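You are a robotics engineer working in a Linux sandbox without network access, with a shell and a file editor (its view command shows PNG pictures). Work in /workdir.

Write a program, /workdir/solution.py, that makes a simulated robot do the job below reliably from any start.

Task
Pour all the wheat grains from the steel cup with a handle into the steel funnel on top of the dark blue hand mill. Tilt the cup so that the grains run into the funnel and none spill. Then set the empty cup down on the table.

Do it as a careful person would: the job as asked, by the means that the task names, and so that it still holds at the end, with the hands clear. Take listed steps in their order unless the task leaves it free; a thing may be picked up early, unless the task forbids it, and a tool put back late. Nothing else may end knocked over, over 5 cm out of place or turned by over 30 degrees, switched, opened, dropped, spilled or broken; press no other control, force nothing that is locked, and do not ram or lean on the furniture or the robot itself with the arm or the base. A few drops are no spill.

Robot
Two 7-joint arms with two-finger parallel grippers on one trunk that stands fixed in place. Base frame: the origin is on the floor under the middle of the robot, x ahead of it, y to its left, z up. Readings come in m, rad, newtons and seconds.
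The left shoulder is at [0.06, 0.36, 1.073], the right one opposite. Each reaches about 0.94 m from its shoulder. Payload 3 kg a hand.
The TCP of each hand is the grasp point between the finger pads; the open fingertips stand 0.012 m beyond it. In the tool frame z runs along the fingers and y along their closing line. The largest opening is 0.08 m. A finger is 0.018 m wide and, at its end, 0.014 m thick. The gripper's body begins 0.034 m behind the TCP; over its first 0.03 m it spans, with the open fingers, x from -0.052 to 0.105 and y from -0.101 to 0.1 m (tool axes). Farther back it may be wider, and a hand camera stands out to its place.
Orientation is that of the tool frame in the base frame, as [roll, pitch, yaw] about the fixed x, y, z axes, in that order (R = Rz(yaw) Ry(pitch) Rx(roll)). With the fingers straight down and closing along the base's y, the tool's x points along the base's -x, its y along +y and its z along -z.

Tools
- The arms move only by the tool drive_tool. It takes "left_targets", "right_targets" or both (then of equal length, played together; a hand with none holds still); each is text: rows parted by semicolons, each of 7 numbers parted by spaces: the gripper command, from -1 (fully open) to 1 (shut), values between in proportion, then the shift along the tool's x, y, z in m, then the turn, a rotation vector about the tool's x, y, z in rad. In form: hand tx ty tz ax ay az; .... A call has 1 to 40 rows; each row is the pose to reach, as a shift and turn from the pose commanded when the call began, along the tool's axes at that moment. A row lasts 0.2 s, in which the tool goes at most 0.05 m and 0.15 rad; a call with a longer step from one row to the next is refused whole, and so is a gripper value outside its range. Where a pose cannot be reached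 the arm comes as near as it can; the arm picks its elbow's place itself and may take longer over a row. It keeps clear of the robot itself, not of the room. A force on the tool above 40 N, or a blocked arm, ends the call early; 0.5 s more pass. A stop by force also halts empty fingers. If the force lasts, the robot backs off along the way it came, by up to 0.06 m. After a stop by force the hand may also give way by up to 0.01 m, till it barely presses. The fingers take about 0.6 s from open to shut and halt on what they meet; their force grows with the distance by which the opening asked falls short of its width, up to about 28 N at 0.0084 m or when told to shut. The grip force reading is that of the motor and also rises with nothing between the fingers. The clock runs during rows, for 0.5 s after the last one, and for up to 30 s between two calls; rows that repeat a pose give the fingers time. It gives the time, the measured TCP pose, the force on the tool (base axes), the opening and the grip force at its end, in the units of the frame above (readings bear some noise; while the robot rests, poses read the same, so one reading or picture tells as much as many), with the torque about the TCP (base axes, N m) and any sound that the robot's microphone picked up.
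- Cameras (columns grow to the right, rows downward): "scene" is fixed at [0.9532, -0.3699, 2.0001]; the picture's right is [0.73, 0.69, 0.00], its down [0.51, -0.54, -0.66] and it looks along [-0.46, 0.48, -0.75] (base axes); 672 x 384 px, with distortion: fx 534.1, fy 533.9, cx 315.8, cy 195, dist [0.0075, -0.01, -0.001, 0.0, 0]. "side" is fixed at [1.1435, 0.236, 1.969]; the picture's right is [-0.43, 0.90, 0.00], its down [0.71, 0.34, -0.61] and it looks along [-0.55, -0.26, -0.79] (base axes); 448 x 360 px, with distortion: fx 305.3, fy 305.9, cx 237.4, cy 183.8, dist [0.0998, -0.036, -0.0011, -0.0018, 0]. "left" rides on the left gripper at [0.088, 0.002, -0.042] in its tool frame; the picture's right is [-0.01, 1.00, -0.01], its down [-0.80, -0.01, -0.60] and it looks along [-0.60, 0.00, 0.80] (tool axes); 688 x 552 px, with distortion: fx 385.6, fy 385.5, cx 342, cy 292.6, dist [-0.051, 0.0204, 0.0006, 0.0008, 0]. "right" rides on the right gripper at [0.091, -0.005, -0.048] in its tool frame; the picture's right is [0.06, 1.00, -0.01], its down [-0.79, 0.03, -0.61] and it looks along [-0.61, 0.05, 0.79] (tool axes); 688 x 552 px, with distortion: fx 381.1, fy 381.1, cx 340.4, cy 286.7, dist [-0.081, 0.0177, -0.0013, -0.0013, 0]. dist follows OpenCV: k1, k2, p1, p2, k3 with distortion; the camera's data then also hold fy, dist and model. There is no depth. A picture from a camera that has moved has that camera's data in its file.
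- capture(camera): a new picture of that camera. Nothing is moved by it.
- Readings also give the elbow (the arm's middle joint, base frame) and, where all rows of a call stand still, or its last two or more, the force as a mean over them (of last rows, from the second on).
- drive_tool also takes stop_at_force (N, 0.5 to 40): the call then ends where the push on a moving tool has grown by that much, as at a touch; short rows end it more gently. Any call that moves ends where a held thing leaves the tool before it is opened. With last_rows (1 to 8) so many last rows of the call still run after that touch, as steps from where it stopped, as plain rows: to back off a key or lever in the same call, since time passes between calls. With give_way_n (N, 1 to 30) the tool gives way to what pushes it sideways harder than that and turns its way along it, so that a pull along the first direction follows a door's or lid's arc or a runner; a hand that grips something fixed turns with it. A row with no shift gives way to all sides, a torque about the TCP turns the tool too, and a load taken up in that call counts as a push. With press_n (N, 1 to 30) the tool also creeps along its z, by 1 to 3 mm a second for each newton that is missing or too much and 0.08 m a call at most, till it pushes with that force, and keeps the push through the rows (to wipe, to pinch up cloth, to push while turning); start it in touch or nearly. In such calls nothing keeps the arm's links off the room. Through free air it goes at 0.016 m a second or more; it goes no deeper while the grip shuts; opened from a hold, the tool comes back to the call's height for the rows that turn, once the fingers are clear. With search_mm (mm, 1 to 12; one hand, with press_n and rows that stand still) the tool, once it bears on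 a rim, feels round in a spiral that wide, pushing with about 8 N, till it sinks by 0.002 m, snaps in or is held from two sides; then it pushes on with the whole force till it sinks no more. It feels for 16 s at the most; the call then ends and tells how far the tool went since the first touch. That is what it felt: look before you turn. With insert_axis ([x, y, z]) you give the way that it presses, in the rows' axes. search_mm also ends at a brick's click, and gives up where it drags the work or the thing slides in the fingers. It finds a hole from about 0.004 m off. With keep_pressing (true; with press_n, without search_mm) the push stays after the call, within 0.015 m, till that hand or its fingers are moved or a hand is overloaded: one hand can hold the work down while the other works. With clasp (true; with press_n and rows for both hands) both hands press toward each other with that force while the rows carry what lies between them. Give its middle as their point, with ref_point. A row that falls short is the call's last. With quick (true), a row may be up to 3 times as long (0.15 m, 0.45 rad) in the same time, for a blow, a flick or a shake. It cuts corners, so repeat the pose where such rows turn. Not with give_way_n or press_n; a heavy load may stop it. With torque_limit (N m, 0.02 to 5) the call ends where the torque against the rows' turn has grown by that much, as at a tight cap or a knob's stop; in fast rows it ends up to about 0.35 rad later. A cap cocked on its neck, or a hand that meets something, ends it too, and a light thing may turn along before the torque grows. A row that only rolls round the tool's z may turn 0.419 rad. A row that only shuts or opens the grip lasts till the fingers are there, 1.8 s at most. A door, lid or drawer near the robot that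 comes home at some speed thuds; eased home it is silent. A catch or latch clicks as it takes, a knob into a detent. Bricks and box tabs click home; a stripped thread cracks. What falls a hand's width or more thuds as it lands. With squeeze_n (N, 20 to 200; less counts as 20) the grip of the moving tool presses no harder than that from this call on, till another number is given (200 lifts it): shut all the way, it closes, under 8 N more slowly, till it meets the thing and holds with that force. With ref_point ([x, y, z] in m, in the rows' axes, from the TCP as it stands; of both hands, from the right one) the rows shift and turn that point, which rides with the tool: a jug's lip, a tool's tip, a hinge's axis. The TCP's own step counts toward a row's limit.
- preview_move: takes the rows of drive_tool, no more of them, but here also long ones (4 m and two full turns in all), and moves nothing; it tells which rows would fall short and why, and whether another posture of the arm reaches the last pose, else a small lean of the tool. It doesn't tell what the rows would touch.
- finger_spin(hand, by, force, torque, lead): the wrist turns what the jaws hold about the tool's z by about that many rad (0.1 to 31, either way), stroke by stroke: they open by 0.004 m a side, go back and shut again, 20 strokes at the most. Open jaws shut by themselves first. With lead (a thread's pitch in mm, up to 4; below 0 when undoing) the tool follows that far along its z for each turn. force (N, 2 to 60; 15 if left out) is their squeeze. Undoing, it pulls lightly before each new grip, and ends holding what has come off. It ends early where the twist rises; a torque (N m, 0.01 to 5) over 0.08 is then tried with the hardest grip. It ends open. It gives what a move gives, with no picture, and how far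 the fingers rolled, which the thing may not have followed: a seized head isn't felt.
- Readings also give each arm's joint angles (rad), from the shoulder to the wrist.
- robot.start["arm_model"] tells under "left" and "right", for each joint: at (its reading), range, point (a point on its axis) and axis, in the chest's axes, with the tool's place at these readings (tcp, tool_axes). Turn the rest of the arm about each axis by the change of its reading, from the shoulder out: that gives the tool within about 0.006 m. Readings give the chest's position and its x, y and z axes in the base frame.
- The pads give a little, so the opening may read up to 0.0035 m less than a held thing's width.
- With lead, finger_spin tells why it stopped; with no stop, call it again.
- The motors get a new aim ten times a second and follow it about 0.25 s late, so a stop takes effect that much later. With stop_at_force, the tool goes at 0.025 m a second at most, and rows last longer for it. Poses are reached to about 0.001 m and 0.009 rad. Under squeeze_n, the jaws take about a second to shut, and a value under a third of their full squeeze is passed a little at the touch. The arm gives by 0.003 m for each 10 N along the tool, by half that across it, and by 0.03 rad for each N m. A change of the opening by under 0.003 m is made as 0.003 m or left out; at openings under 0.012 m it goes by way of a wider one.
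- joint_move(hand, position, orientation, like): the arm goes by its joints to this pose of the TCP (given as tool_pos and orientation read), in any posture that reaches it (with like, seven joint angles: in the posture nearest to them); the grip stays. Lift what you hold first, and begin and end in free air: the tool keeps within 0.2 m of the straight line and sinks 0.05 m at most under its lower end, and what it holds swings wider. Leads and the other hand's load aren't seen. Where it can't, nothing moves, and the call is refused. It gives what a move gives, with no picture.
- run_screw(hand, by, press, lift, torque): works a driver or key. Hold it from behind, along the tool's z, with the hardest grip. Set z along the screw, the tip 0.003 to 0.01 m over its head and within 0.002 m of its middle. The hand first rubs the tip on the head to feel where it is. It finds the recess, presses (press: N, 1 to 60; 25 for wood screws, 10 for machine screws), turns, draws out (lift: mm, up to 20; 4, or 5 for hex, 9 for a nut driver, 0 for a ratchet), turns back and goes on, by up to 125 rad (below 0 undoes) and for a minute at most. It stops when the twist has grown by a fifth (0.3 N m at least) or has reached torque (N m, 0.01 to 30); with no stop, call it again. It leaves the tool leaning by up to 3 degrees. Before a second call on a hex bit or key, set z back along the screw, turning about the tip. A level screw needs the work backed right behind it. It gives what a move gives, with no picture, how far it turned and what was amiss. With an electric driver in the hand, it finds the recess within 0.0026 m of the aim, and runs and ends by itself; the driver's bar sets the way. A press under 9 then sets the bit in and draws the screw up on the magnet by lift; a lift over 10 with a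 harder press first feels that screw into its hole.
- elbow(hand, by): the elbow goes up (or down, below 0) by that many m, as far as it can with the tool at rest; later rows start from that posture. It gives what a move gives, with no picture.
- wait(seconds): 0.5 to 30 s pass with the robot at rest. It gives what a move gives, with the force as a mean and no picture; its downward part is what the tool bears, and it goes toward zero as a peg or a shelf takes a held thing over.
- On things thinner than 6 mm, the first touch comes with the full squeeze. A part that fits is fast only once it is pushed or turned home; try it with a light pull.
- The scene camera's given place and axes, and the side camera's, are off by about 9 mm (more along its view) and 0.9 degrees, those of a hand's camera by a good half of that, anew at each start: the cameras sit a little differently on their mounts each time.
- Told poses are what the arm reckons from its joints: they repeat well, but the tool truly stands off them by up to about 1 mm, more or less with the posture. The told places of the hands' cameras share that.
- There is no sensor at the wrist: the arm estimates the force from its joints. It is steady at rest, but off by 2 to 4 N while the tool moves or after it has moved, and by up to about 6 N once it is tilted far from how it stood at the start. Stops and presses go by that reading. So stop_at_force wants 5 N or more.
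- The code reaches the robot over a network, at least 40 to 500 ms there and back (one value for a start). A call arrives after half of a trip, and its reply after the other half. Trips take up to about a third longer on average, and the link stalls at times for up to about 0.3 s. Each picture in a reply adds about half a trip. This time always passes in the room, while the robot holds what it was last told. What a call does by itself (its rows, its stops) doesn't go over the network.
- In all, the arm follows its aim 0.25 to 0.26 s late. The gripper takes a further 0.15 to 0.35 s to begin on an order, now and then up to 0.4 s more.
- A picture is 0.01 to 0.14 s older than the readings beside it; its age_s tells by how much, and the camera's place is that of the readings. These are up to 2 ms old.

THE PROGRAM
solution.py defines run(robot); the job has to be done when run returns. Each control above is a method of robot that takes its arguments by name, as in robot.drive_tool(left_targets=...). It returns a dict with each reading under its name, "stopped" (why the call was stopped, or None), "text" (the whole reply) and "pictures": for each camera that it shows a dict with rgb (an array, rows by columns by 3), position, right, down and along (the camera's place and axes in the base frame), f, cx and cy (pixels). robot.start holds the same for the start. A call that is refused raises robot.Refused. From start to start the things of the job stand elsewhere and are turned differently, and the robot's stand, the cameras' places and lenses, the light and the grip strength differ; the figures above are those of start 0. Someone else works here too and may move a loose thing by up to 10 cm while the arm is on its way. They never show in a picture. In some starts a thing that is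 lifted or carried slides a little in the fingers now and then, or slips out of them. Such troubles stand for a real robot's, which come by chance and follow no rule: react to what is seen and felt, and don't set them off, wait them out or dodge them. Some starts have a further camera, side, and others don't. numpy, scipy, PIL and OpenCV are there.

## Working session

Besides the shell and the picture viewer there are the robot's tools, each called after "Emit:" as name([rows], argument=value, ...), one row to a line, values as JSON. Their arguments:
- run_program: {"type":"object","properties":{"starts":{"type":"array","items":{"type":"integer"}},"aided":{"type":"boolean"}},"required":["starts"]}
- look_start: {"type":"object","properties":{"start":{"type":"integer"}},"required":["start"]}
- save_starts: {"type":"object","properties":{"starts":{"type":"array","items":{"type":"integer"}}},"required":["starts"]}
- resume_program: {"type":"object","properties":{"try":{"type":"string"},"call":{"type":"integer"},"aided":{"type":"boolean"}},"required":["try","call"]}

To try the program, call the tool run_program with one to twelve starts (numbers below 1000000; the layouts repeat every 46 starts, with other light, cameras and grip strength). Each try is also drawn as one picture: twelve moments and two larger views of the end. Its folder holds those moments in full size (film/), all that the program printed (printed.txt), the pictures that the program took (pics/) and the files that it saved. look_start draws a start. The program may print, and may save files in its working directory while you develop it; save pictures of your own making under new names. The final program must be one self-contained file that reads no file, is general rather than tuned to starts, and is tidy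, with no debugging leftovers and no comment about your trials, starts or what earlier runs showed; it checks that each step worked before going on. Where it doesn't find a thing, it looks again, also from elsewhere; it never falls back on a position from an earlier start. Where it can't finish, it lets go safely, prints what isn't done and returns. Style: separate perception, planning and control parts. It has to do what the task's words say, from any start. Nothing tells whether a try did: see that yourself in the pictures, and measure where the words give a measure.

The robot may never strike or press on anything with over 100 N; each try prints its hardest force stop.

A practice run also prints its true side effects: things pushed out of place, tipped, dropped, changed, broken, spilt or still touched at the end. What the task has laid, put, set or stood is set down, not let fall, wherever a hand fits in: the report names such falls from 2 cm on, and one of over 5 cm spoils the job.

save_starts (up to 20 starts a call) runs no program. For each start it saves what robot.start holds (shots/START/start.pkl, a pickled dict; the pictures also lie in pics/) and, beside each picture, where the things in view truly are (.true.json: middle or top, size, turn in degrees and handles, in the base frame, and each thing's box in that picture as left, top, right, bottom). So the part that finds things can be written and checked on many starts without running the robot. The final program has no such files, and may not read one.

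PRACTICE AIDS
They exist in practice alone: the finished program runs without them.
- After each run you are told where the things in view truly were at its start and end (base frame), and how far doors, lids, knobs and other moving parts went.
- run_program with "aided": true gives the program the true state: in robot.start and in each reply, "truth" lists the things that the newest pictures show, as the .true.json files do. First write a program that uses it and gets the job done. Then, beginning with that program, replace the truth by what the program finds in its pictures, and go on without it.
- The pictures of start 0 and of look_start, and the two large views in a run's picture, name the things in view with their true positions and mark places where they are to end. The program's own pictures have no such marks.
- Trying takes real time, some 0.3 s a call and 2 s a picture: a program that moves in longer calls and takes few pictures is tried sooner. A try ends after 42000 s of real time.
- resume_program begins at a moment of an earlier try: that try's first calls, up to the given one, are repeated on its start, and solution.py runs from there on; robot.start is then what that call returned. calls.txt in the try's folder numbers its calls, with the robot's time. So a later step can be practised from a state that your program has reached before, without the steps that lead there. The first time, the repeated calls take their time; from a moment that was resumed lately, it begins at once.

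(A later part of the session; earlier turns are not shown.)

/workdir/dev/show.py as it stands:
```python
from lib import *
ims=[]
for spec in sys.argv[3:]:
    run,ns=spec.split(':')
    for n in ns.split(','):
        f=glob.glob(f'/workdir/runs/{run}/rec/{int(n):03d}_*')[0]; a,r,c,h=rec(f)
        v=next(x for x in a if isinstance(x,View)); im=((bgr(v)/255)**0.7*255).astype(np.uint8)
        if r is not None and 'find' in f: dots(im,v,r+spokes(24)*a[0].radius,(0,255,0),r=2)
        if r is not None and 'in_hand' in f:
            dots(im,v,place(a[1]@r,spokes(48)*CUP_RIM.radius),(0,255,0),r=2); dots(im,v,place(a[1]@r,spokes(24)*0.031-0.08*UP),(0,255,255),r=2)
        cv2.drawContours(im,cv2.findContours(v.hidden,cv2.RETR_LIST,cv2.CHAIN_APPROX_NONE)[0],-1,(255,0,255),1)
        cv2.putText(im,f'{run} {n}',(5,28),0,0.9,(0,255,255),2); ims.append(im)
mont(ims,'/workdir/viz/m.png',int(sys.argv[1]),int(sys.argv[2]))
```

```bash
cd /workdir && ls; ls runs; ls dev; cat runs/009_start1/log.txt | cut -c1-220 | head -150
```

```text
__pycache__
dev
pics
runs
shots
solution.py
src
start0
viz
003_start2
004_start1
004_start24
005_start1
005_start16
005_start21
005_start24
005_start27
005_start8
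006_start1
006_start16
006_start24
006_start27
007_start1
007_start16
007_start27
008_start1
008_start2
009_start1
009_start2
base.py
build.sh
cam.py
drv.py
fing.py
fing2.py
geo.py
hooks.py
kin.py
lib.py
lip.py
mont.py
overview.py
reach.py
show.py
t_coarse.py
t_model.py
t_plan.py
t_rect.py
t_swing.py
t_swing2.py
   2.3 joint l [0.324 0.358 1.491] q [ 0.15 -0.48 -0.07  1.37 -0.04  2.25 -0.23] dq 0.01 gap 0.0799 F [-1. -0.  1.] 
   3.8 joint l [0.32  0.45  1.454] q [ 0.14 -0.58 -0.22  1.55 -0.14  2.15 -0.73] dq 0.00 gap 0.0799 F [-0.  1.  0.] 
   5.7 joint r [ 0.422 -0.039  1.45 ] q [ 0.56  0.03  0.24  1.02 -0.16  2.04  0.17] dq 0.02 gap 0.0799 F [ 1. -2.  0.] 
   7.4 joint r [ 0.502 -0.067  1.434] q [ 0.51  0.08  0.22  1.05 -0.32  1.9  -0.55] dq 0.03 gap 0.0799 F [-0. -1.  1.] 
   9.2 joint r [ 0.575 -0.104  1.421] q [ 0.46  0.13  0.2   1.09 -0.48  1.76 -1.26] dq 0.04 gap 0.0799 F [-0. -0.  1.] 
  10.9 joint r [ 0.639 -0.145  1.41 ] q [ 0.4   0.17  0.19  1.13 -0.65  1.62 -1.98] dq 0.05 gap 0.0799 F [ 0. -1.  0.] 
  10.9 SEE 1 find NONE
  13.2 joint r [ 0.643 -0.184  1.357] q [ 0.28  0.16  0.1   1.18 -0.24  1.63 -1.07] dq 0.00 gap 0.0799 F [-1. -2.  1.] 
  15.2 joint r [ 0.644 -0.216  1.334] q [ 0.18  0.14  0.    1.24  0.17  1.64 -0.18] dq 0.02 gap 0.0799 F [ 2. -2.  1.] 
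  17.2 joint r [ 0.65  -0.25   1.343] q [ 0.07  0.13 -0.09  1.3   0.58  1.64  0.73] dq 0.03 gap 0.0799 F [ 1. -2. -0.] 
  19.2 joint r [ 0.66  -0.302  1.381] q [-0.04  0.12 -0.18  1.36  0.99  1.66  1.63] dq 0.03 gap 0.0799 F [ 1. -2. -2.] 
  19.2 SEE 2 find NONE
  21.4 joint r [ 0.637 -0.257  1.324] q [ 0.08  0.07 -0.08  1.42  0.51  1.6   0.8 ] dq 0.05 gap 0.0799 F [ 0. -2.  1.] 
  23.3 joint r [ 0.621 -0.23   1.306] q [ 0.19  0.02  0.03  1.47  0.02  1.53 -0.02] dq 0.09 gap 0.0799 F [ 1. -1.  0.] 
  25.2 joint r [ 0.614 -0.184  1.325] q [ 0.3   0.    0.16  1.5  -0.46  1.5  -0.87] dq 0.10 gap 0.0799 F [ 1. -3. -1.] 
  27.1 joint r [ 0.598 -0.111  1.382] q [ 0.42 -0.02  0.28  1.54 -0.94  1.46 -1.71] dq 0.11 gap 0.0799 F [ 1. -2. -2.] 
  27.1 SEE 3 find [ 0.707 -0.185  1.217] funnel err [ 1.5 -1.7 -3.8]
  28.9 joint r [ 0.49  -0.33   1.438] q [ 0.34 -0.31  0.01  1.55 -0.56  1.81 -1.19] dq 0.02 gap 0.0799 F [ 1. -2.  1.] 
  30.4 joint r [ 0.32  -0.45   1.453] q [ 0.27 -0.59 -0.27  1.55 -0.19  2.16 -0.68] dq 0.02 gap 0.0799 F [ 1. -1.  0.] 
  30.4 SEE 4 bare_table 
  30.4 SEE 5 locate_cups 
  33.0 joint l [0.598 0.41  1.337] q [ 0.24  0.02 -0.19  1.39 -0.36  1.75 -1.07] dq 0.00 gap 0.0799 F [-2.  1. -2.] 
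  34.8 joint l [0.788 0.312 1.092] q [ 0.32  0.61 -0.15  1.23 -0.57  1.37 -1.41] dq 0.01 gap 0.0799 F [-2.  0. -1.] 
  34.8 SEE 6 find [0.802 0.378 0.93 ] cup err [ -1.7   3.9 -11.8]
  34.8 SEE 7 cup_pose yaw -145 true -145.0
  34.8 PLAN left ease 0.73 cost 0.36 side -1 pitch 50 ang 180 spot [ 0.456 -0.004  0.938]
  38.6 drive l [0.788 0.312 1.091] q [ 0.32  0.61 -0.15  1.23 -0.57  1.36 -1.4 ]  gap 0.0362 F [-1. -1. -1.] 
  40.4 joint l [0.772 0.367 1.062] q [ 0.2   0.58 -0.19  1.28 -0.19  1.33 -0.67] dq 0.01 gap 0.0362 F [-2. -0. -1.] 
  42.2 joint l [0.764 0.417 1.054] q [ 0.06  0.54 -0.21  1.35  0.17  1.28  0.07] dq 0.00 gap 0.0362 F [-1. -1. -1.] 
  44.0 joint l [0.765 0.455 1.051] q [-0.04  0.54 -0.26  1.4   0.55  1.26  0.78] dq 0.00 gap 0.0362 F [ 0.  0. -1.] 
  45.9 joint l [0.773 0.508 1.066] q [-0.14  0.54 -0.29  1.43  0.91  1.25  1.5 ] dq 0.01 gap 0.0362 F [-1. -1. -1.] 
  46.6 drive l [0.773 0.508 1.066] q [-0.14  0.54 -0.29  1.43  0.91  1.25  1.5 ]  gap 0.0362 F [-1. -0. -1.] 
  46.6 SEE 8 find [0.808 0.369 0.931] cup err [  4.5  -5.7 -11. ]
  49.0 drive l [0.812 0.44  0.975] q [-0.07  0.69 -0.22  1.42  0.97  1.07  1.48]  gap 0.0362 F [-2.  0. -1.] 
  49.0 SEE 9 find [0.804 0.372 0.936] cup err [ 1.  -2.9 -5.5]
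  53.0 drive l [0.836 0.393 0.927] q [-0.03  0.8  -0.18  1.35  1.    0.98  1.49]  gap 0.0362 F [-1. -1. -2.] 
  54.8 drive l [0.836 0.393 0.928] q [-0.03  0.8  -0.18  1.35  1.    0.98  1.49]  gap 0.006 F [-1. -1.  0.] 
  54.8 SEE 10 cup_in_hand tilt 1.4 true 1 rot [ 0.3 -1.6 -0. ] pos [-37.7  -2.2 -10.9]
  57.0 drive l [0.836 0.394 1.006] q [-0.02  0.7  -0.2   1.33  0.94  1.06  1.59]  gap 0.0 F [-2. -0. -1.] {'stopped': 'stopped in row 8 (left hand): the held thing left the tool; the commanded pose is now the measured on
  58.1 drive l [0.836 0.394 1.038] q [-0.02  0.67 -0.21  1.31  0.91  1.11  1.64]  gap 0.0 F [-2.  0. -0.] 
  59.7 drive l [0.836 0.394 1.038] q [-0.02  0.67 -0.21  1.31  0.91  1.11  1.64]  gap 0.036 F [-2.  0. -0.] 
  61.5 drive l [0.823 0.416 1.068] q [-0.05  0.62 -0.22  1.32  0.89  1.16  1.64]  gap 0.036 F [-2. -0. -1.] 
  63.5 drive l [0.776 0.5   1.183] q [-0.17  0.5  -0.27  1.22  0.84  1.42  1.68]  gap 0.036 F [-3. -1. -2.] 
  65.2 joint l [0.687 0.448 1.286] q [-0.12  0.23 -0.23  1.3   0.58  1.6   1.08] dq 0.03 gap 0.036 F [-1.  0. -2.] 
  66.8 joint l [0.576 0.423 1.364] q [-0.08 -0.04 -0.18  1.38  0.35  1.79  0.47] dq 0.07 gap 0.036 F [ 0.  0. -1.] 
  68.4 joint l [0.45  0.425 1.421] q [ 0.05 -0.31 -0.22  1.47  0.1   1.97 -0.14] dq 0.01 gap 0.036 F [ 0. -0. -2.] 
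  70.0 joint l [0.32  0.45  1.454] q [ 0.15 -0.57 -0.22  1.55 -0.14  2.15 -0.74] dq 0.01 gap 0.036 F [-1. -1.  0.] 
  70.0 SEE 11 bare_table 
  70.0 SEE 12 locate_cups 
  72.8 joint l [0.62  0.439 1.347] q [ 0.21  0.1  -0.24  1.26 -0.32  1.76 -1.15] dq 0.02 gap 0.036 F [-0. -1. -1.] 
  74.7 joint l [0.834 0.384 1.091] q [ 0.21  0.78 -0.18  0.97 -0.53  1.38 -1.55] dq 0.04 gap 0.036 F [-2. -0.  0.] 
  74.7 SEE 13 find [0.845 0.454 0.931] cup err [ -2.5   4.8 -11.2]
  74.7 SEE 14 cup_pose yaw -127 true -128.0
  74.7 PLAN left ease 0.75 cost 0.33 side -1 pitch 50 ang 165 spot [0.456 0.    0.938]
  77.9 drive l [0.834 0.384 1.091] q [ 0.21  0.77 -0.17  0.98 -0.53  1.37 -1.56]  gap 0.036 F [-2.  0.  0.] 
  79.8 joint l [0.818 0.444 1.062] q [ 0.07  0.76 -0.19  1.   -0.17  1.36 -0.76] dq 0.01 gap 0.036 F [-1.  0.  0.] 
  81.7 joint l [0.808 0.499 1.054] q [-0.06  0.74 -0.22  1.04  0.2   1.34  0.03] dq 0.01 gap 0.036 F [-0. -1. -0.] 
  83.5 joint l [0.807 0.534 1.051] q [-0.18  0.76 -0.23  1.04  0.55  1.35  0.82] dq 0.01 gap 0.036 F [-1. -0. -1.] 
  85.3 joint l [0.81  0.582 1.066] q [-0.31  0.78 -0.22  1.03  0.87  1.37  1.6 ] dq 0.05 gap 0.036 F [ 0. -1. -1.] 
  86.1 drive l [0.81  0.582 1.066] q [-0.31  0.78 -0.22  1.03  0.87  1.36  1.6 ]  gap 0.036 F [ 1. -1. -1.] 
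  86.1 SEE 15 find [0.852 0.445 0.931] cup err [  4.1  -4.5 -11.4]
  88.5 drive l [0.852 0.516 0.975] q [-0.23  0.91 -0.17  1.04  0.9   1.19  1.59]  gap 0.036 F [-2. -0. -1.] 
  88.5 SEE 16 find [0.848 0.447 0.936] cup err [ 0.7 -2.  -5.9]
  92.4 drive l [0.878 0.471 0.927] q [-0.18  1.03 -0.14  0.95  0.9   1.11  1.62]  gap 0.036 F [-1. -1.  0.] 
  94.2 drive l [0.878 0.471 0.927] q [-0.18  1.03 -0.14  0.95  0.91  1.11  1.61]  gap 0.0038 F [-1. -1.  2.] 
  94.2 SEE 17 cup_in_hand tilt 0.1 true 1 rot [ 0.2 -0.3 -0. ] pos [-37.    6.4 -10.6]
  97.0 drive l [0.878 0.472 1.037] q [-0.19  0.93 -0.16  0.86  0.85  1.25  1.74]  gap 0.0038 F [-2. -0. -2.] 
  97.0 SEE 18 cup_in_hand tilt 1.8 true 2 rot [2.  0.8 0. ] pos [-36.6   7.5 -11.1]
  97.0 SEE 19 cup_in_hand tilt 1.9 true 2 rot [0.2 0.  0. ] pos [-36.6   7.5 -11.3]
 104.3 drive l [ 0.468 -0.035  1.037] q [0.42 0.43 0.23 1.59 0.36 1.67 0.87]  gap 0.0034 F [-0. -2. -3.] 
 104.3 SEE 20 cup_in_hand tilt 3.2 true 2 rot [-0.6 -3.4  0. ] pos [-36.    8.3 -13. ]
 108.5 drive l [ 0.467 -0.035  0.955] q [0.41 0.53 0.23 1.66 0.39 1.54 0.8 ]  gap 0.0034 F [ 2. -0. -3.] 
 108.5 SEE 21 cup_in_hand tilt 0.6 true 5 rot [0.1 0.4 0. ] pos [-36.1   7.5 -13.4]
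 112.0 drive l [ 0.468 -0.036  0.929] q [0.42 0.57 0.22 1.66 0.38 1.5  0.79]  gap 0.0034 F [ 0. -2. -2.] {'stopped': "stopped in row 13 (left hand): the force on the tool changed by as much as was asked; the commanded po
 113.8 drive l [ 0.468 -0.036  0.929] q [0.42 0.57 0.22 1.66 0.38 1.5  0.79]  gap 0.0365 F [ 0. -2. -2.] 
 115.3 drive l [ 0.495 -0.032  0.958] q [0.4  0.6  0.22 1.54 0.36 1.6  0.81]  gap 0.0365 F [-0. -2. -1.] 
 117.7 drive l [ 0.595 -0.019  1.068] q [0.39 1.06 0.25 0.46 0.3  2.21 0.98]  gap 0.0365 F [ 0. -2. -2.] 
 120.1 joint l [0.555 0.202 1.336] q [0.26 0.24 0.03 1.01 0.07 2.17 0.12] dq 0.02 gap 0.0365 F [ 1. -0. -1.] 
 122.3 joint l [0.319 0.45  1.454] q [ 0.14 -0.57 -0.22  1.55 -0.14  2.15 -0.74] dq 0.00 gap 0.0365 F [-1.  0. -2.] 
 122.3 SEE 22 bare_table 
 122.3 SEE 23 locate_cups 
 126.2 joint r [0.446 0.053 1.095] q [ 0.67  0.35  0.37  1.57 -0.53  1.76 -0.66] dq 0.01 gap 0.0799 F [ 1. -2.  1.] 
 126.2 SEE 24 find [ 0.453 -0.003  0.93 ] cup err [  0.6  -2.2 -12.3]
 126.2 SEE 25 cup_pose yaw 126 true 125.0
 126.2 PLAN right ease 0.71 cost 0.10 side -1 pitch 50 ang 240 spot None
 129.8 drive r [0.445 0.053 1.095] q [ 0.67  0.35  0.37  1.57 -0.53  1.76 -0.66]  gap 0.0362 F [-0. -2.  1.] 
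 131.8 joint r [0.492 0.124 1.065] q [ 0.9   0.83  0.16  0.85 -0.51  2.06 -0.76] dq 0.02 gap 0.0362 F [ 0. -1.  0.] 
 132.6 drive r [0.492 0.124 1.065] q [ 0.9   0.83  0.16  0.85 -0.51  2.06 -0.76]  gap 0.0362 F [ 0. -1.  0.] 
 132.6 SEE 26 find [ 0.45  -0.007  0.931] cup err [ -2.6  -6.  -10.7]
 135.0 drive r [0.491 0.046 0.974] q [ 0.76  0.58  0.18  1.5  -0.49  1.67 -0.66]  gap 0.0362 F [ 0. -0.  1.] 
 135.0 SEE 27 find [ 0.45  -0.003  0.937] cup err [-2.1 -1.7 -5.1]
 138.9 drive r [0.489 0.001 0.928] q [ 0.71  0.52  0.17  1.71 -0.51  1.51 -0.64]  gap 0.0362 F [ 0. -2. -0.] 
 140.4 drive r [0.489 0.001 0.928] q [ 0.71  0.53  0.17  1.71 -0.51  1.51 -0.64]  gap 0.0036 F [ 0. -2. -0.] 
 140.4 SEE 28 cup_in_hand tilt 1.6 true 0 rot [-0.7 -1.7  0. ] pos [-16.8 -34.4 -10. ]
 143.3 drive r [0.489 0.001 1.038] q [ 0.71  0.4   0.18  1.62 -0.49  1.71 -0.73]  gap 0.0029 F [ 1. -1. -1.] 
 143.3 SEE 29 cup_in_hand tilt 11.7 true 7 rot [13.5  7.5  0.9] pos [-15.2 -24.6 -17.8]
 148.8 drive r [ 0.574 -0.275  1.304] q [ 0.63 -0.46 -0.3   2.13 -0.6   0.94 -2.77]  gap 0.0029 F [ 2. -1. -1.] 
 148.8 SEE 30 cup_in_hand NONE
 152.7 drive r [ 0.647 -0.231  1.327] q [ 0.56  0.07 -0.34  1.38 -0.03  1.49 -2.2 ]  gap 0.0026 F [-0. -1. -0.] 
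 152.7 SEE 31 cup_in_hand tilt 21.7 true 22 rot [-11.1   8.1  -0.8] pos [-19.3 -33.1   5.5]
 157.3 drive r [ 0.735 -0.193  1.336] q [ 0.52  0.09 -0.34  1.56  0.44  0.84 -1.61]  gap 0.0024 F [ 2. -1. -1.] 
 157.3 SEE 32 cup_in_hand tilt 61.2 true 61 rot [-3.1  2.2 -0.1] pos [-19.7 -33.8   9.7]
 163.2 drive r [ 0.732 -0.198  1.305] q [ 0.48  0.   -0.28  1.84  1.54  0.49 -2.48]  gap 0.0024 F [ 1. -2. -3.] 
 163.2 SEE 33 cup_in_hand tilt 93.3 true 94 rot [1.4 3.1 0. ] pos [-18.2 -32.    7.1]
 168.8 drive r [ 0.713 -0.224  1.331] q [ 0.42 -0.05 -0.34  1.99  2.28  0.94 -3.  ]  gap 0.0024 F [ 4. -3. -6.] 
 171.4 wait r [ 0.713 -0.224  1.33 ] q [ 0.42 -0.05 -0.34  1.99  2.27  0.94 -3.  ]  gap 0.0024 F [ 4. -4. -6.] 
 171.4 SEE 34 cup_in_hand tilt 124.7 true 125 rot [0.2 0.8 0. ] pos [-18.1 -31.5   5.7]
 180.2 drive r [ 0.584 -0.261  1.331] q [ 0.57 -0.24 -0.31  1.74 -0.14  1.34 -2.91]  gap 0.0024 F [ 1. -2.  0.] 
 181.2 drive r [ 0.573 -0.268  1.327] q [ 0.57 -0.32 -0.29  1.85 -0.21  1.26 -3.01]  gap 0.0024 F [ 2.  0. -1.] 
 181.2 SEE 35 cup_in_hand tilt 5.2 true 6 rot [0.4 5.1 0. ] pos [-21.8 -33.5  11.6]
 186.7 drive r [ 0.49  -0.001  1.058] q [ 0.64  0.19  0.12  1.83 -0.18  1.37 -0.84]  gap 0.0024 F [ 0. -0. -0.] 
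 186.7 SEE 36 cup_in_hand tilt 0.9 true 2 rot [-0.1 -1.1  0. ] pos [-20.2 -32.3  10.2]
 190.9 drive r [ 0.489 -0.001  0.977] q [ 0.64  0.27  0.12  1.93 -0.22  1.2  -0.8 ]  gap 0.0024 F [ 1. -1. -1.] 
 190.9 SEE 37 cup_in_hand tilt 3.0 true 2 rot [3.1 1.1 0. ] pos [-18.9 -31.7   4.9]
 194.7 drive r [0.488 0.001 0.949] q [ 0.63  0.32  0.12  1.93 -0.19  1.16 -0.8 ]  gap 0.0024 F [-0. -1. -0.] {'stopped': "stopped in row 15 (right hand): the force on the tool changed by as much as was asked; the command
 196.2 drive r [ 0.488 -0.     0.949] q [ 0.63  0.32  0.12  1.94 -0.19  1.16 -0.8 ]  gap 0.0365 F [ 0. -1.  1.] 
 198.0 drive r [0.491 0.011 0.988] q [ 0.63  0.3   0.13  1.86 -0.18  1.25 -0.81]  gap 0.0365 F [ 1. -2.  2.] 
 200.0 drive r [0.505 0.052 1.131] q [ 0.66  0.34  0.16  1.42 -0.18  1.65 -0.83]  gap 0.0365 F [-1. -2.  0.] 
 202.6 joint r [ 0.319 -0.451  1.454] q [ 0.26 -0.59 -0.28  1.54 -0.18  2.16 -0.68] dq 0.03 gap 0.0365 F [ 1. -2.  0.] 
 202.6 SEE 38 bare_table 
 202.6 SEE 39 locate_cups 
 205.8 joint r [0.442 0.048 1.094] q [ 0.66  0.33  0.38  1.6  -0.52  1.76 -0.65] dq 0.01 gap 0.0365 F [ 0. -1.  0.] 
 205.8 SEE 40 find [ 0.45  -0.009  0.93 ] cup err [  0.4  -2.6 -12. ]
 205.8 SEE 41 cup_pose yaw 131 true 130.0
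 205.8 SEE 42 holds_grain False
 209.1 joint r [ 0.321 -0.449  1.452] q [ 0.26 -0.59 -0.27  1.55 -0.18  2.15 -0.68] dq 0.03 gap 0.0365 F [-1. -3.  3.] 
```

```bash
cd /workdir && python3 dev/show.py 4 480 009_start1:10,17,18,21,28,29,30,31,33,34,36,42 && echo ok
```

```text
ok
```

View /workdir/viz/m.png

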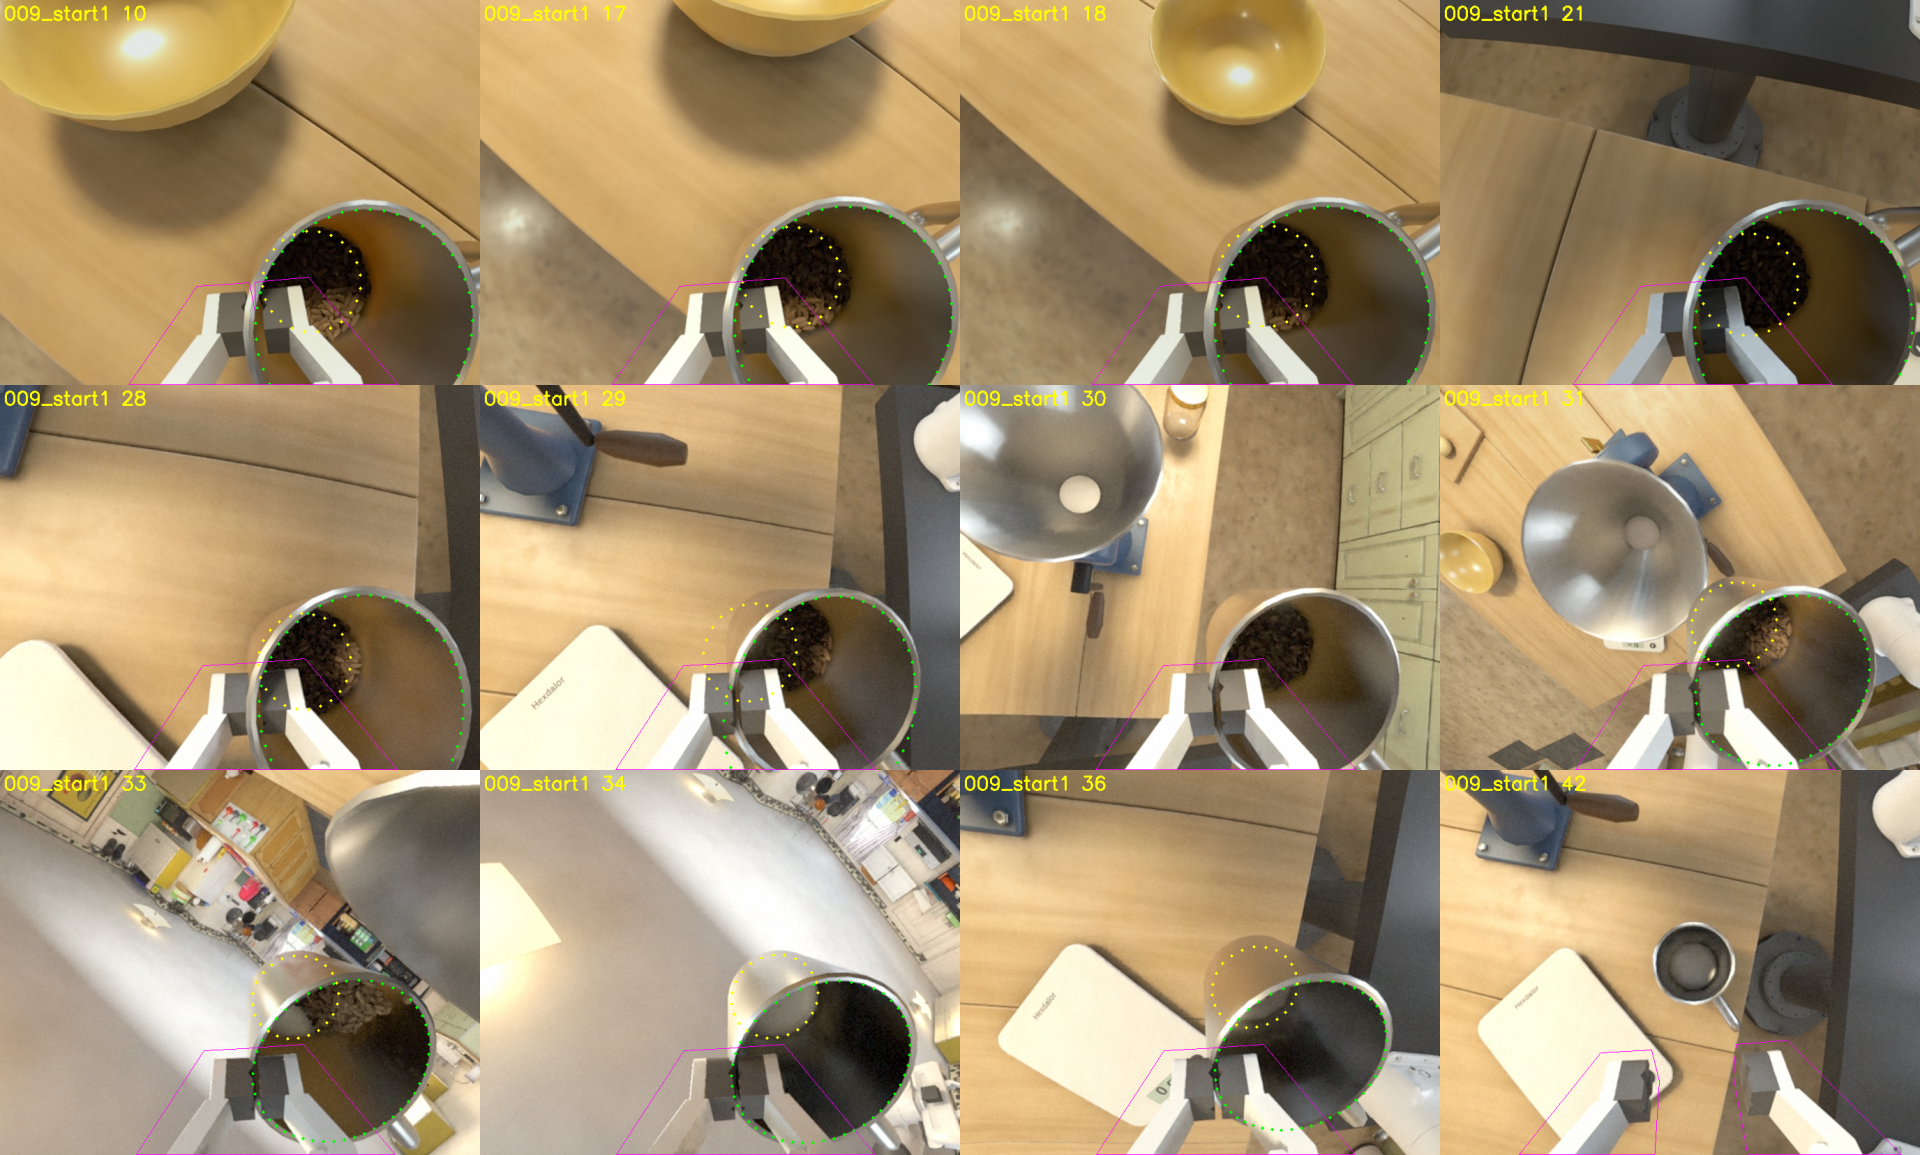

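```bash
cd /workdir && for d in 005_start1 006_start1 006_start16 007_start1 007_start16; do echo == $d; ls runs/$d; cut -c1-200 runs/$d/printed.txt | head -40; done
```

```text
== 005_start1
calls.txt
film
film.png
pics
printed.txt
solution.py
left err [-0.  -0.2 -0.1] 0.003 gap 0.048 0.0 F [-2.0, 1.6, -0.5] [-0.26, -0.13, -0.13] [0.201, 0.29, -0.11, 2.056, -1.07, 0.466, -1.524] {'stopped': None, 'time_s': 4.8}
left err [ 0.3  0.2 -0.1] 0.001 gap 0.048 0.0 F [-3.9, 0.7, 0.9] [-0.31, -0.02, -0.12] [0.208, 0.476, -0.188, 1.925, -1.091, 0.372, -1.503] {'stopped': None, 'time_s': 6.6}
left err [0.1 0.1 0.1] 0.004 gap 0.012 28.9 F [-3.6, -0.4, 1.5] [-0.25, 0.01, -0.08] [0.208, 0.476, -0.188, 1.925, -1.093, 0.372, -1.503] {'stopped': None, 'time_s': 8.4}
RES (0.062, -0.013, 50) shut 8.4 [10. -0. 48.] 0 -145.0 0.899 0.012 28.9 None
left err [-0.5 -0.4 -0.3] 0.003 gap 0.012 29.0 F [-1.6, -1.4, -2.5] [-0.02, 0.01, -0.08] [0.188, 0.417, -0.159, 1.941, -1.028, 0.408, -1.583] {'stopped': None, 'time_s': 9.8}
RES (0.062, -0.013, 50) (0, 0, 0.03) 9.8 [10. -0. 47.] 0 -145.0 0.929 0.012 29.0 None
left err [-0.1 -0.3  0.5] 0.006 gap 0.012 28.5 F [-3.9, 0.7, -2.4] [-0.35, -0.02, -0.09] [0.154, 0.302, -0.101, 1.936, -0.888, 0.503, -1.756] {'stopped': None, 'time_s': 11.0}
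RES (0.062, -0.013, 50) (0, 0, 0.1) 11.0 [11.  0. 47.] 0 -145.0 0.999 0.012 28.5 None
left err [ 0.3  0.3 -0. ] 0.003 gap 0.012 28.7 F [-3.5, 0.6, -1.7] [-0.25, 0.0, -0.16] [0.127, 0.127, -0.019, 1.7, -0.599, 0.843, -2.122] {'stopped': None, 'time_s': 13.2}
RES (0.062, -0.013, 50) (0, 0, 0.3) 13.2 [11.  0. 48.] 0 -145.0 1.2 0.012 28.7 None
left err [-0.7  0.4  0.4] 0.003 gap 0.012 28.9 F [-2.2, 0.9, -1.3] [-0.21, 0.19, 0.04] [0.042, -0.192, -0.112, 2.096, -0.572, 0.695, -2.258] {'stopped': None, 'time_s': 15.0}
RES (0.062, -0.013, 50) (-0.1, 0.1, 0.3) 15.0 [11.  0. 47.] 0 -145.0 1.199 0.012 28.9 None
left err [-0.3  0.5  0.3] 0.002 gap 0.012 28.5 F [-2.4, 0.6, -1.5] [-0.3, -0.13, -0.05] [0.122, 0.129, -0.012, 1.698, -0.6, 0.846, -2.122] {'stopped': None, 'time_s': 16.8}
RES (0.062, -0.013, 50) (0, 0, 0.3) 16.8 [10.  0. 47.] 0 -145.0 1.199 0.012 28.5 None
left err [-0.1  0.4  0.3] 0.003 gap 0.012 29.1 F [-2.8, -0.6, -1.1] [-0.09, 0.19, 0.01] [0.157, 0.4, -0.122, 1.937, -1.031, 0.424, -1.592] {'stopped': None, 'time_s': 19.6}
RES (0.062, -0.013, 50) (0, 0, 0.04) 19.6 [10. -0. 47.] 0 -145.0 0.939 0.012 29.1 None
RES (0.062, -0.013, 50) wait 30.1 [10.  0. 47.] 0 -145.0 0.939 0.012 29.1 None
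left err [ 2.8  0.4 -4.1] 0.004 gap 0.012 29.1 F [-2.3, 0.2, 0.0] [-0.22, 0.01, 0.1] [0.182, 0.475, -0.159, 1.923, -1.122, 0.38, -1.478] {'stopped': "stopped in row 16 (left hand): the force on the to
RES (0.062, -0.013, 50) down 34.1 [10. -0. 48.] 0 -145.0 0.899 0.012 29.1 stopped in row 16 (left hand): the force on the tool changed by as much as was asked; the commanded pose now lies on the row's
left err [ 0.  -0.1  0. ] 0.002 gap 0.048 0.1 F [-2.2, 0.5, -0.2] [-0.2, 0.0, 0.1] [0.182, 0.475, -0.159, 1.923, -1.122, 0.38, -1.478] {'stopped': None, 'time_s': 35.5}
left err [-0.1 -0.4  0.6] 0.002 gap 0.048 0.0 F [-1.8, -1.4, -0.4] [-0.02, 0.05, 0.05] [0.209, 0.29, -0.12, 2.058, -1.075, 0.461, -1.517] {'stopped': None, 'time_s': 36.7}
left err [ 0.4 -0.9  0.5] 0.008 gap 0.048 0.1 F [-2.4, -0.2, 0.3] [-0.21, 0.06, 0.06] [0.269, 0.278, -0.161, 2.096, -1.29, 0.468, -1.302] {'stopped': None, 'time_s': 37.9}
left err [ 0.3 -0.8  0.3] 0.002 gap 0.048 0.0 F [-2.6, -0.5, 0.5] [-0.22, 0.08, 0.03] [0.227, 0.468, -0.192, 1.946, -1.34, 0.394, -1.253] {'stopped': None, 'time_s': 39.6}
left err [ 0.1 -0.7  0.3] 0.003 gap 0.0118 29.2 F [-2.3, -0.5, -0.3] [-0.2, 0.16, 0.0] [0.227, 0.466, -0.192, 1.948, -1.342, 0.396, -1.253] {'stopped': None, 'time_s': 41.2}
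RES (0.073, -0.018, 45) shut 41.2 [17.  1. 52.] 0 -145.0 0.899 0.0118 29.2 None
left err [-0.3 -1.1  0.3] 0.006 gap 0.0118 29.3 F [-2.8, 0.4, -2.5] [-0.13, 0.09, -0.11] [0.213, 0.407, -0.171, 1.965, -1.267, 0.417, -1.346] {'stopped': None, 'time_s': 42.5}
RES (0.073, -0.018, 45) (0, 0, 0.03) 42.5 [18.  1. 52.] 0 -145.0 0.929 0.0118 29.3 None
left err [ 0.2 -0.7  1.5] 0.004 gap 0.0 19.8 F [-2.9, 0.7, -0.8] [-0.16, -0.04, 0.08] [0.185, 0.288, -0.124, 1.976, -1.107, 0.485, -1.545] {'stopped': 'stopped in row 3 (left hand): the held thing lef
RES (0.073, -0.018, 45) (0, 0, 0.1) 43.8 [-87.  17.  92.] 39 -154.0 0.897 0.0 19.8 stopped in row 3 (left hand): the held thing left the tool; the commanded pose is now the measured one
left err [ 0.   0.2 -0.4] 0.003 gap 0.048 0.0 F [-2.1, 0.7, -0.4] [-0.19, 0.03, 0.14] [0.185, 0.288, -0.126, 1.976, -1.108, 0.485, -1.543] {'stopped': None, 'time_s': 45.4}
left err [-0.2 -0.3 -0.2] 0.002 gap 0.048 0.1 F [-2.3, 0.0, -1.1] [-0.04, -0.07, 0.11] [0.22, 0.113, -0.084, 2.086, -1.049, 0.579, -1.585] {'stopped': None, 'time_s': 46.3}
left err [-0.5 -0.6 -0.6] 0.001 gap 0.048 0.0 F [-1.1, -1.7, 1.0] [0.12, -0.22, 0.05] [0.019, 0.494, 0.061, 1.571, -0.119, 1.035, -2.068] {'stopped': None, 'time_s': 48.5}
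left err [ 0.   0.1 -0.4] 0.002 gap 0.048 0.1 F [-1.4, -0.3, 1.5] [0.0, -0.1, 0.11] [0.012, 0.586, 0.058, 1.609, -0.136, 0.902, -2.058] {'stopped': None, 'time_s': 50.2}
left err [-0.1  0.1 -0.2] 0.002 gap 0.0115 29.0 F [-1.9, -0.4, 1.4] [0.01, -0.1, 0.15] [0.012, 0.586, 0.058, 1.611, -0.136, 0.902, -2.058] {'stopped': None, 'time_s': 51.6}
RES (0.056, -0.012, 85) shut 51.6 [30. -0. 34.] 0 -126.0 0.899 0.0115 29.0 None
left err [-0.2 -0.4 -0. ] 0.001 gap 0.0115 29.4 F [-0.3, -1.1, -3.7] [0.11, 0.08, 0.01] [0.007, 0.548, 0.065, 1.592, -0.131, 0.96, -2.065] {'stopped': None, 'time_s': 53.0}
RES (0.056, -0.012, 85) (0, 0, 0.03) 53.0 [30.  0. 34.] 0 -126.0 0.929 0.0115 29.4 None
left err [-0.8 -0.   0.3] 0.002 gap 0.0115 28.9 F [-1.0, -0.6, -3.0] [-0.03, -0.04, 0.04] [0.003, 0.48, 0.075, 1.515, -0.122, 1.105, -2.079] {'stopped': None, 'time_s': 54.2}
RES (0.056, -0.012, 85) (0, 0, 0.1) 54.2 [31.  0. 33.] 0 -126.0 0.999 0.0115 28.9 None
left err [-0.3  0.2  0.6] 0.002 gap 0.0115 28.7 F [-0.3, -1.1, -1.9] [0.01, 0.03, 0.03] [0.017, 0.538, 0.089, 0.909, -0.12, 1.653, -2.119] {'stopped': None, 'time_s': 56.4}
== 006_start1
calls.txt
film
film.png
log.txt
pics
printed.txt
res.txt
solution.py
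tipped_left.png
tipped_right.png
== 006_start16
calls.txt
film
film.png
log.txt
pics
printed.txt
res.txt
solution.py
== 007_start1
calls.txt
film
film.png
log.txt
pics
printed.txt
res.txt
solution.py
== 007_start16
calls.txt
film
film.png
log.txt
pics
printed.txt
res.txt
solution.py
```

```bash
cd /workdir && sed -n '/^def run/,$p' runs/007_start1/solution.py | head -70; cut -c1-230 runs/007_start1/res.txt | head -45; echo; cut -c1-230 runs/006_start16/res.txt | head -20
```

```text
def run(robot):
    import io,contextlib
    s=robot.start
    T={t['name']:t for t in s['truth']}
    cup=home=cup_truth(T['cup of wheat'])
    arm=Arm(s,'left'); H=Hand(robot,'left'); first=True; out=open('res.txt','w')
    with contextlib.redirect_stdout(open('log.txt','w')):
      for (r_,u,p) in [(0.055,-0.015,70),(0.038,-0.014,65),(0.038,-0.014,65),(0.038,-0.014,65)]*5:
        G=grasp(np.radians(p),r_,u)
        if r_<0.04: G=shift(0,r_*(1 if home[1,0]>0 else -1),u)@grasp(np.radians(p),0,0)
        A=shift(0,0,0.12*first)@cup@G@shift(0,0,-0.07)
        if first:
            Q,M,W=follow(arm,A[None,None])
            robot.joint_move(hand='left',position=A[:3,3].tolist(),orientation=Rot.from_matrix(A[:3,:3]).as_euler('xyz').tolist(),like=Q[0,0].tolist()); H.cmd=A; first=False
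        H.g=-0.2; H.go([cup@G@shift(0,0,-0.06)])
        cup=cup_truth(tr(robot)); H.go([cup@G@shift(0,0,-0.04),cup@G],0.01)
        H.g=1; r=H.go([cup@G]*2)
        r=H.go([shift(0,0,0.12)@cup@G],0.016)
        t=trr(r); lost=r['stopped']; h=r['left_tool_pos'][2]-(cup@G)[2,3]
        if not lost:
            r=H.go([shift(0,0,0.025)@home@G],0.025)
            r=H.go([shift(0,0,-0.005)@home@G],0.005,stop_at_force=6); H.cmd=pose_of(r,'left')
        else: robot.wait(seconds=2)
        H.g=-0.2; H.go([H.cmd]*2); r=H.go([H.cmd@shift(0,0,-0.06)]); t2=trr(r); c2=cup_truth(t2)
        print((r_,u,p),'LOST' if lost else 'held','h %.3f'%h,'tilt',t['tilt'],'final',t2['tilt'],'moved %.3f'%np.linalg.norm(c2[:2,3]-cup[:2,3]),r.get('sound'),file=out,flush=True)
        cup=c2
        if t2['tilt']>20: snap(robot,'tipped',['left','right']); break
(0.055, -0.015, 70) LOST h 0.062 tilt 0 final 0 moved 0.009 None
(0.038, -0.014, 65) held h 0.120 tilt 10 final 0 moved 0.025 None
(0.038, -0.014, 65) held h 0.120 tilt 11 final 0 moved 0.005 None
(0.038, -0.014, 65) held h 0.120 tilt 12 final 0 moved 0.001 None
(0.055, -0.015, 70) held h 0.120 tilt 0 final 0 moved 0.020 None
(0.038, -0.014, 65) held h 0.119 tilt 7 final 0 moved 0.013 None
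(0.038, -0.014, 65) held h 0.120 tilt 10 final 0 moved 0.007 None
(0.038, -0.014, 65) held h 0.119 tilt 11 final 0 moved 0.001 None
(0.055, -0.015, 70) LOST h 0.087 tilt 7 final 0 moved 0.006 None
(0.038, -0.014, 65) held h 0.120 tilt 9 final 0 moved 0.004 None
(0.038, -0.014, 65) held h 0.120 tilt 10 final 0 moved 0.005 None
(0.038, -0.014, 65) held h 0.120 tilt 7 final 0 moved 0.014 None
(0.055, -0.015, 70) held h 0.120 tilt 0 final 0 moved 0.007 None
(0.038, -0.014, 65) held h 0.120 tilt 7 final 0 moved 0.008 None
(0.038, -0.014, 65) held h 0.120 tilt 15 final 0 moved 0.016 None
(0.038, -0.014, 65) held h 0.120 tilt 7 final 0 moved 0.015 None
(0.055, -0.015, 70) held h 0.120 tilt 0 final 0 moved 0.010 None
(0.038, -0.014, 65) held h 0.119 tilt 6 final 0 moved 0.008 None
(0.038, -0.014, 65) held h 0.120 tilt 7 final 0 moved 0.001 None
(0.038, -0.014, 65) held h 0.120 tilt 6 final 0 moved 0.001 None

(0.059, -0.013, 50) held h 0.120 tilt 0 final 0 moved 0.001 None
(0.055, -0.015, 70) held h 0.120 tilt 0 final 0 moved 0.001 None
(0.059, -0.013, 50) LOST h 0.072 tilt 11 final 0 moved 0.010 None
(0.055, -0.015, 70) LOST h 0.074 tilt 38 final 0 moved 0.009 None
(0.059, -0.013, 50) held h 0.120 tilt 0 final 0 moved 0.019 None
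(0.055, -0.015, 70) held h 0.120 tilt 0 final 0 moved 0.001 None
(0.059, -0.013, 50) held h 0.120 tilt 0 final 0 moved 0.001 None
(0.055, -0.015, 70) held h 0.120 tilt 0 final 0 moved 0.001 None
(0.059, -0.013, 50) LOST h 0.077 tilt 3 final 0 moved 0.007 None
(0.055, -0.015, 70) held h 0.120 tilt 0 final 0 moved 0.007 None
(0.059, -0.013, 50) LOST h 0.099 tilt 39 final 0 moved 0.012 None
(0.055, -0.015, 70) held h 0.120 tilt 0 final 0 moved 0.012 None
(0.059, -0.013, 50) held h 0.121 tilt 1 final 0 moved 0.001 None
(0.055, -0.015, 70) held h 0.120 tilt 0 final 0 moved 0.001 None
```

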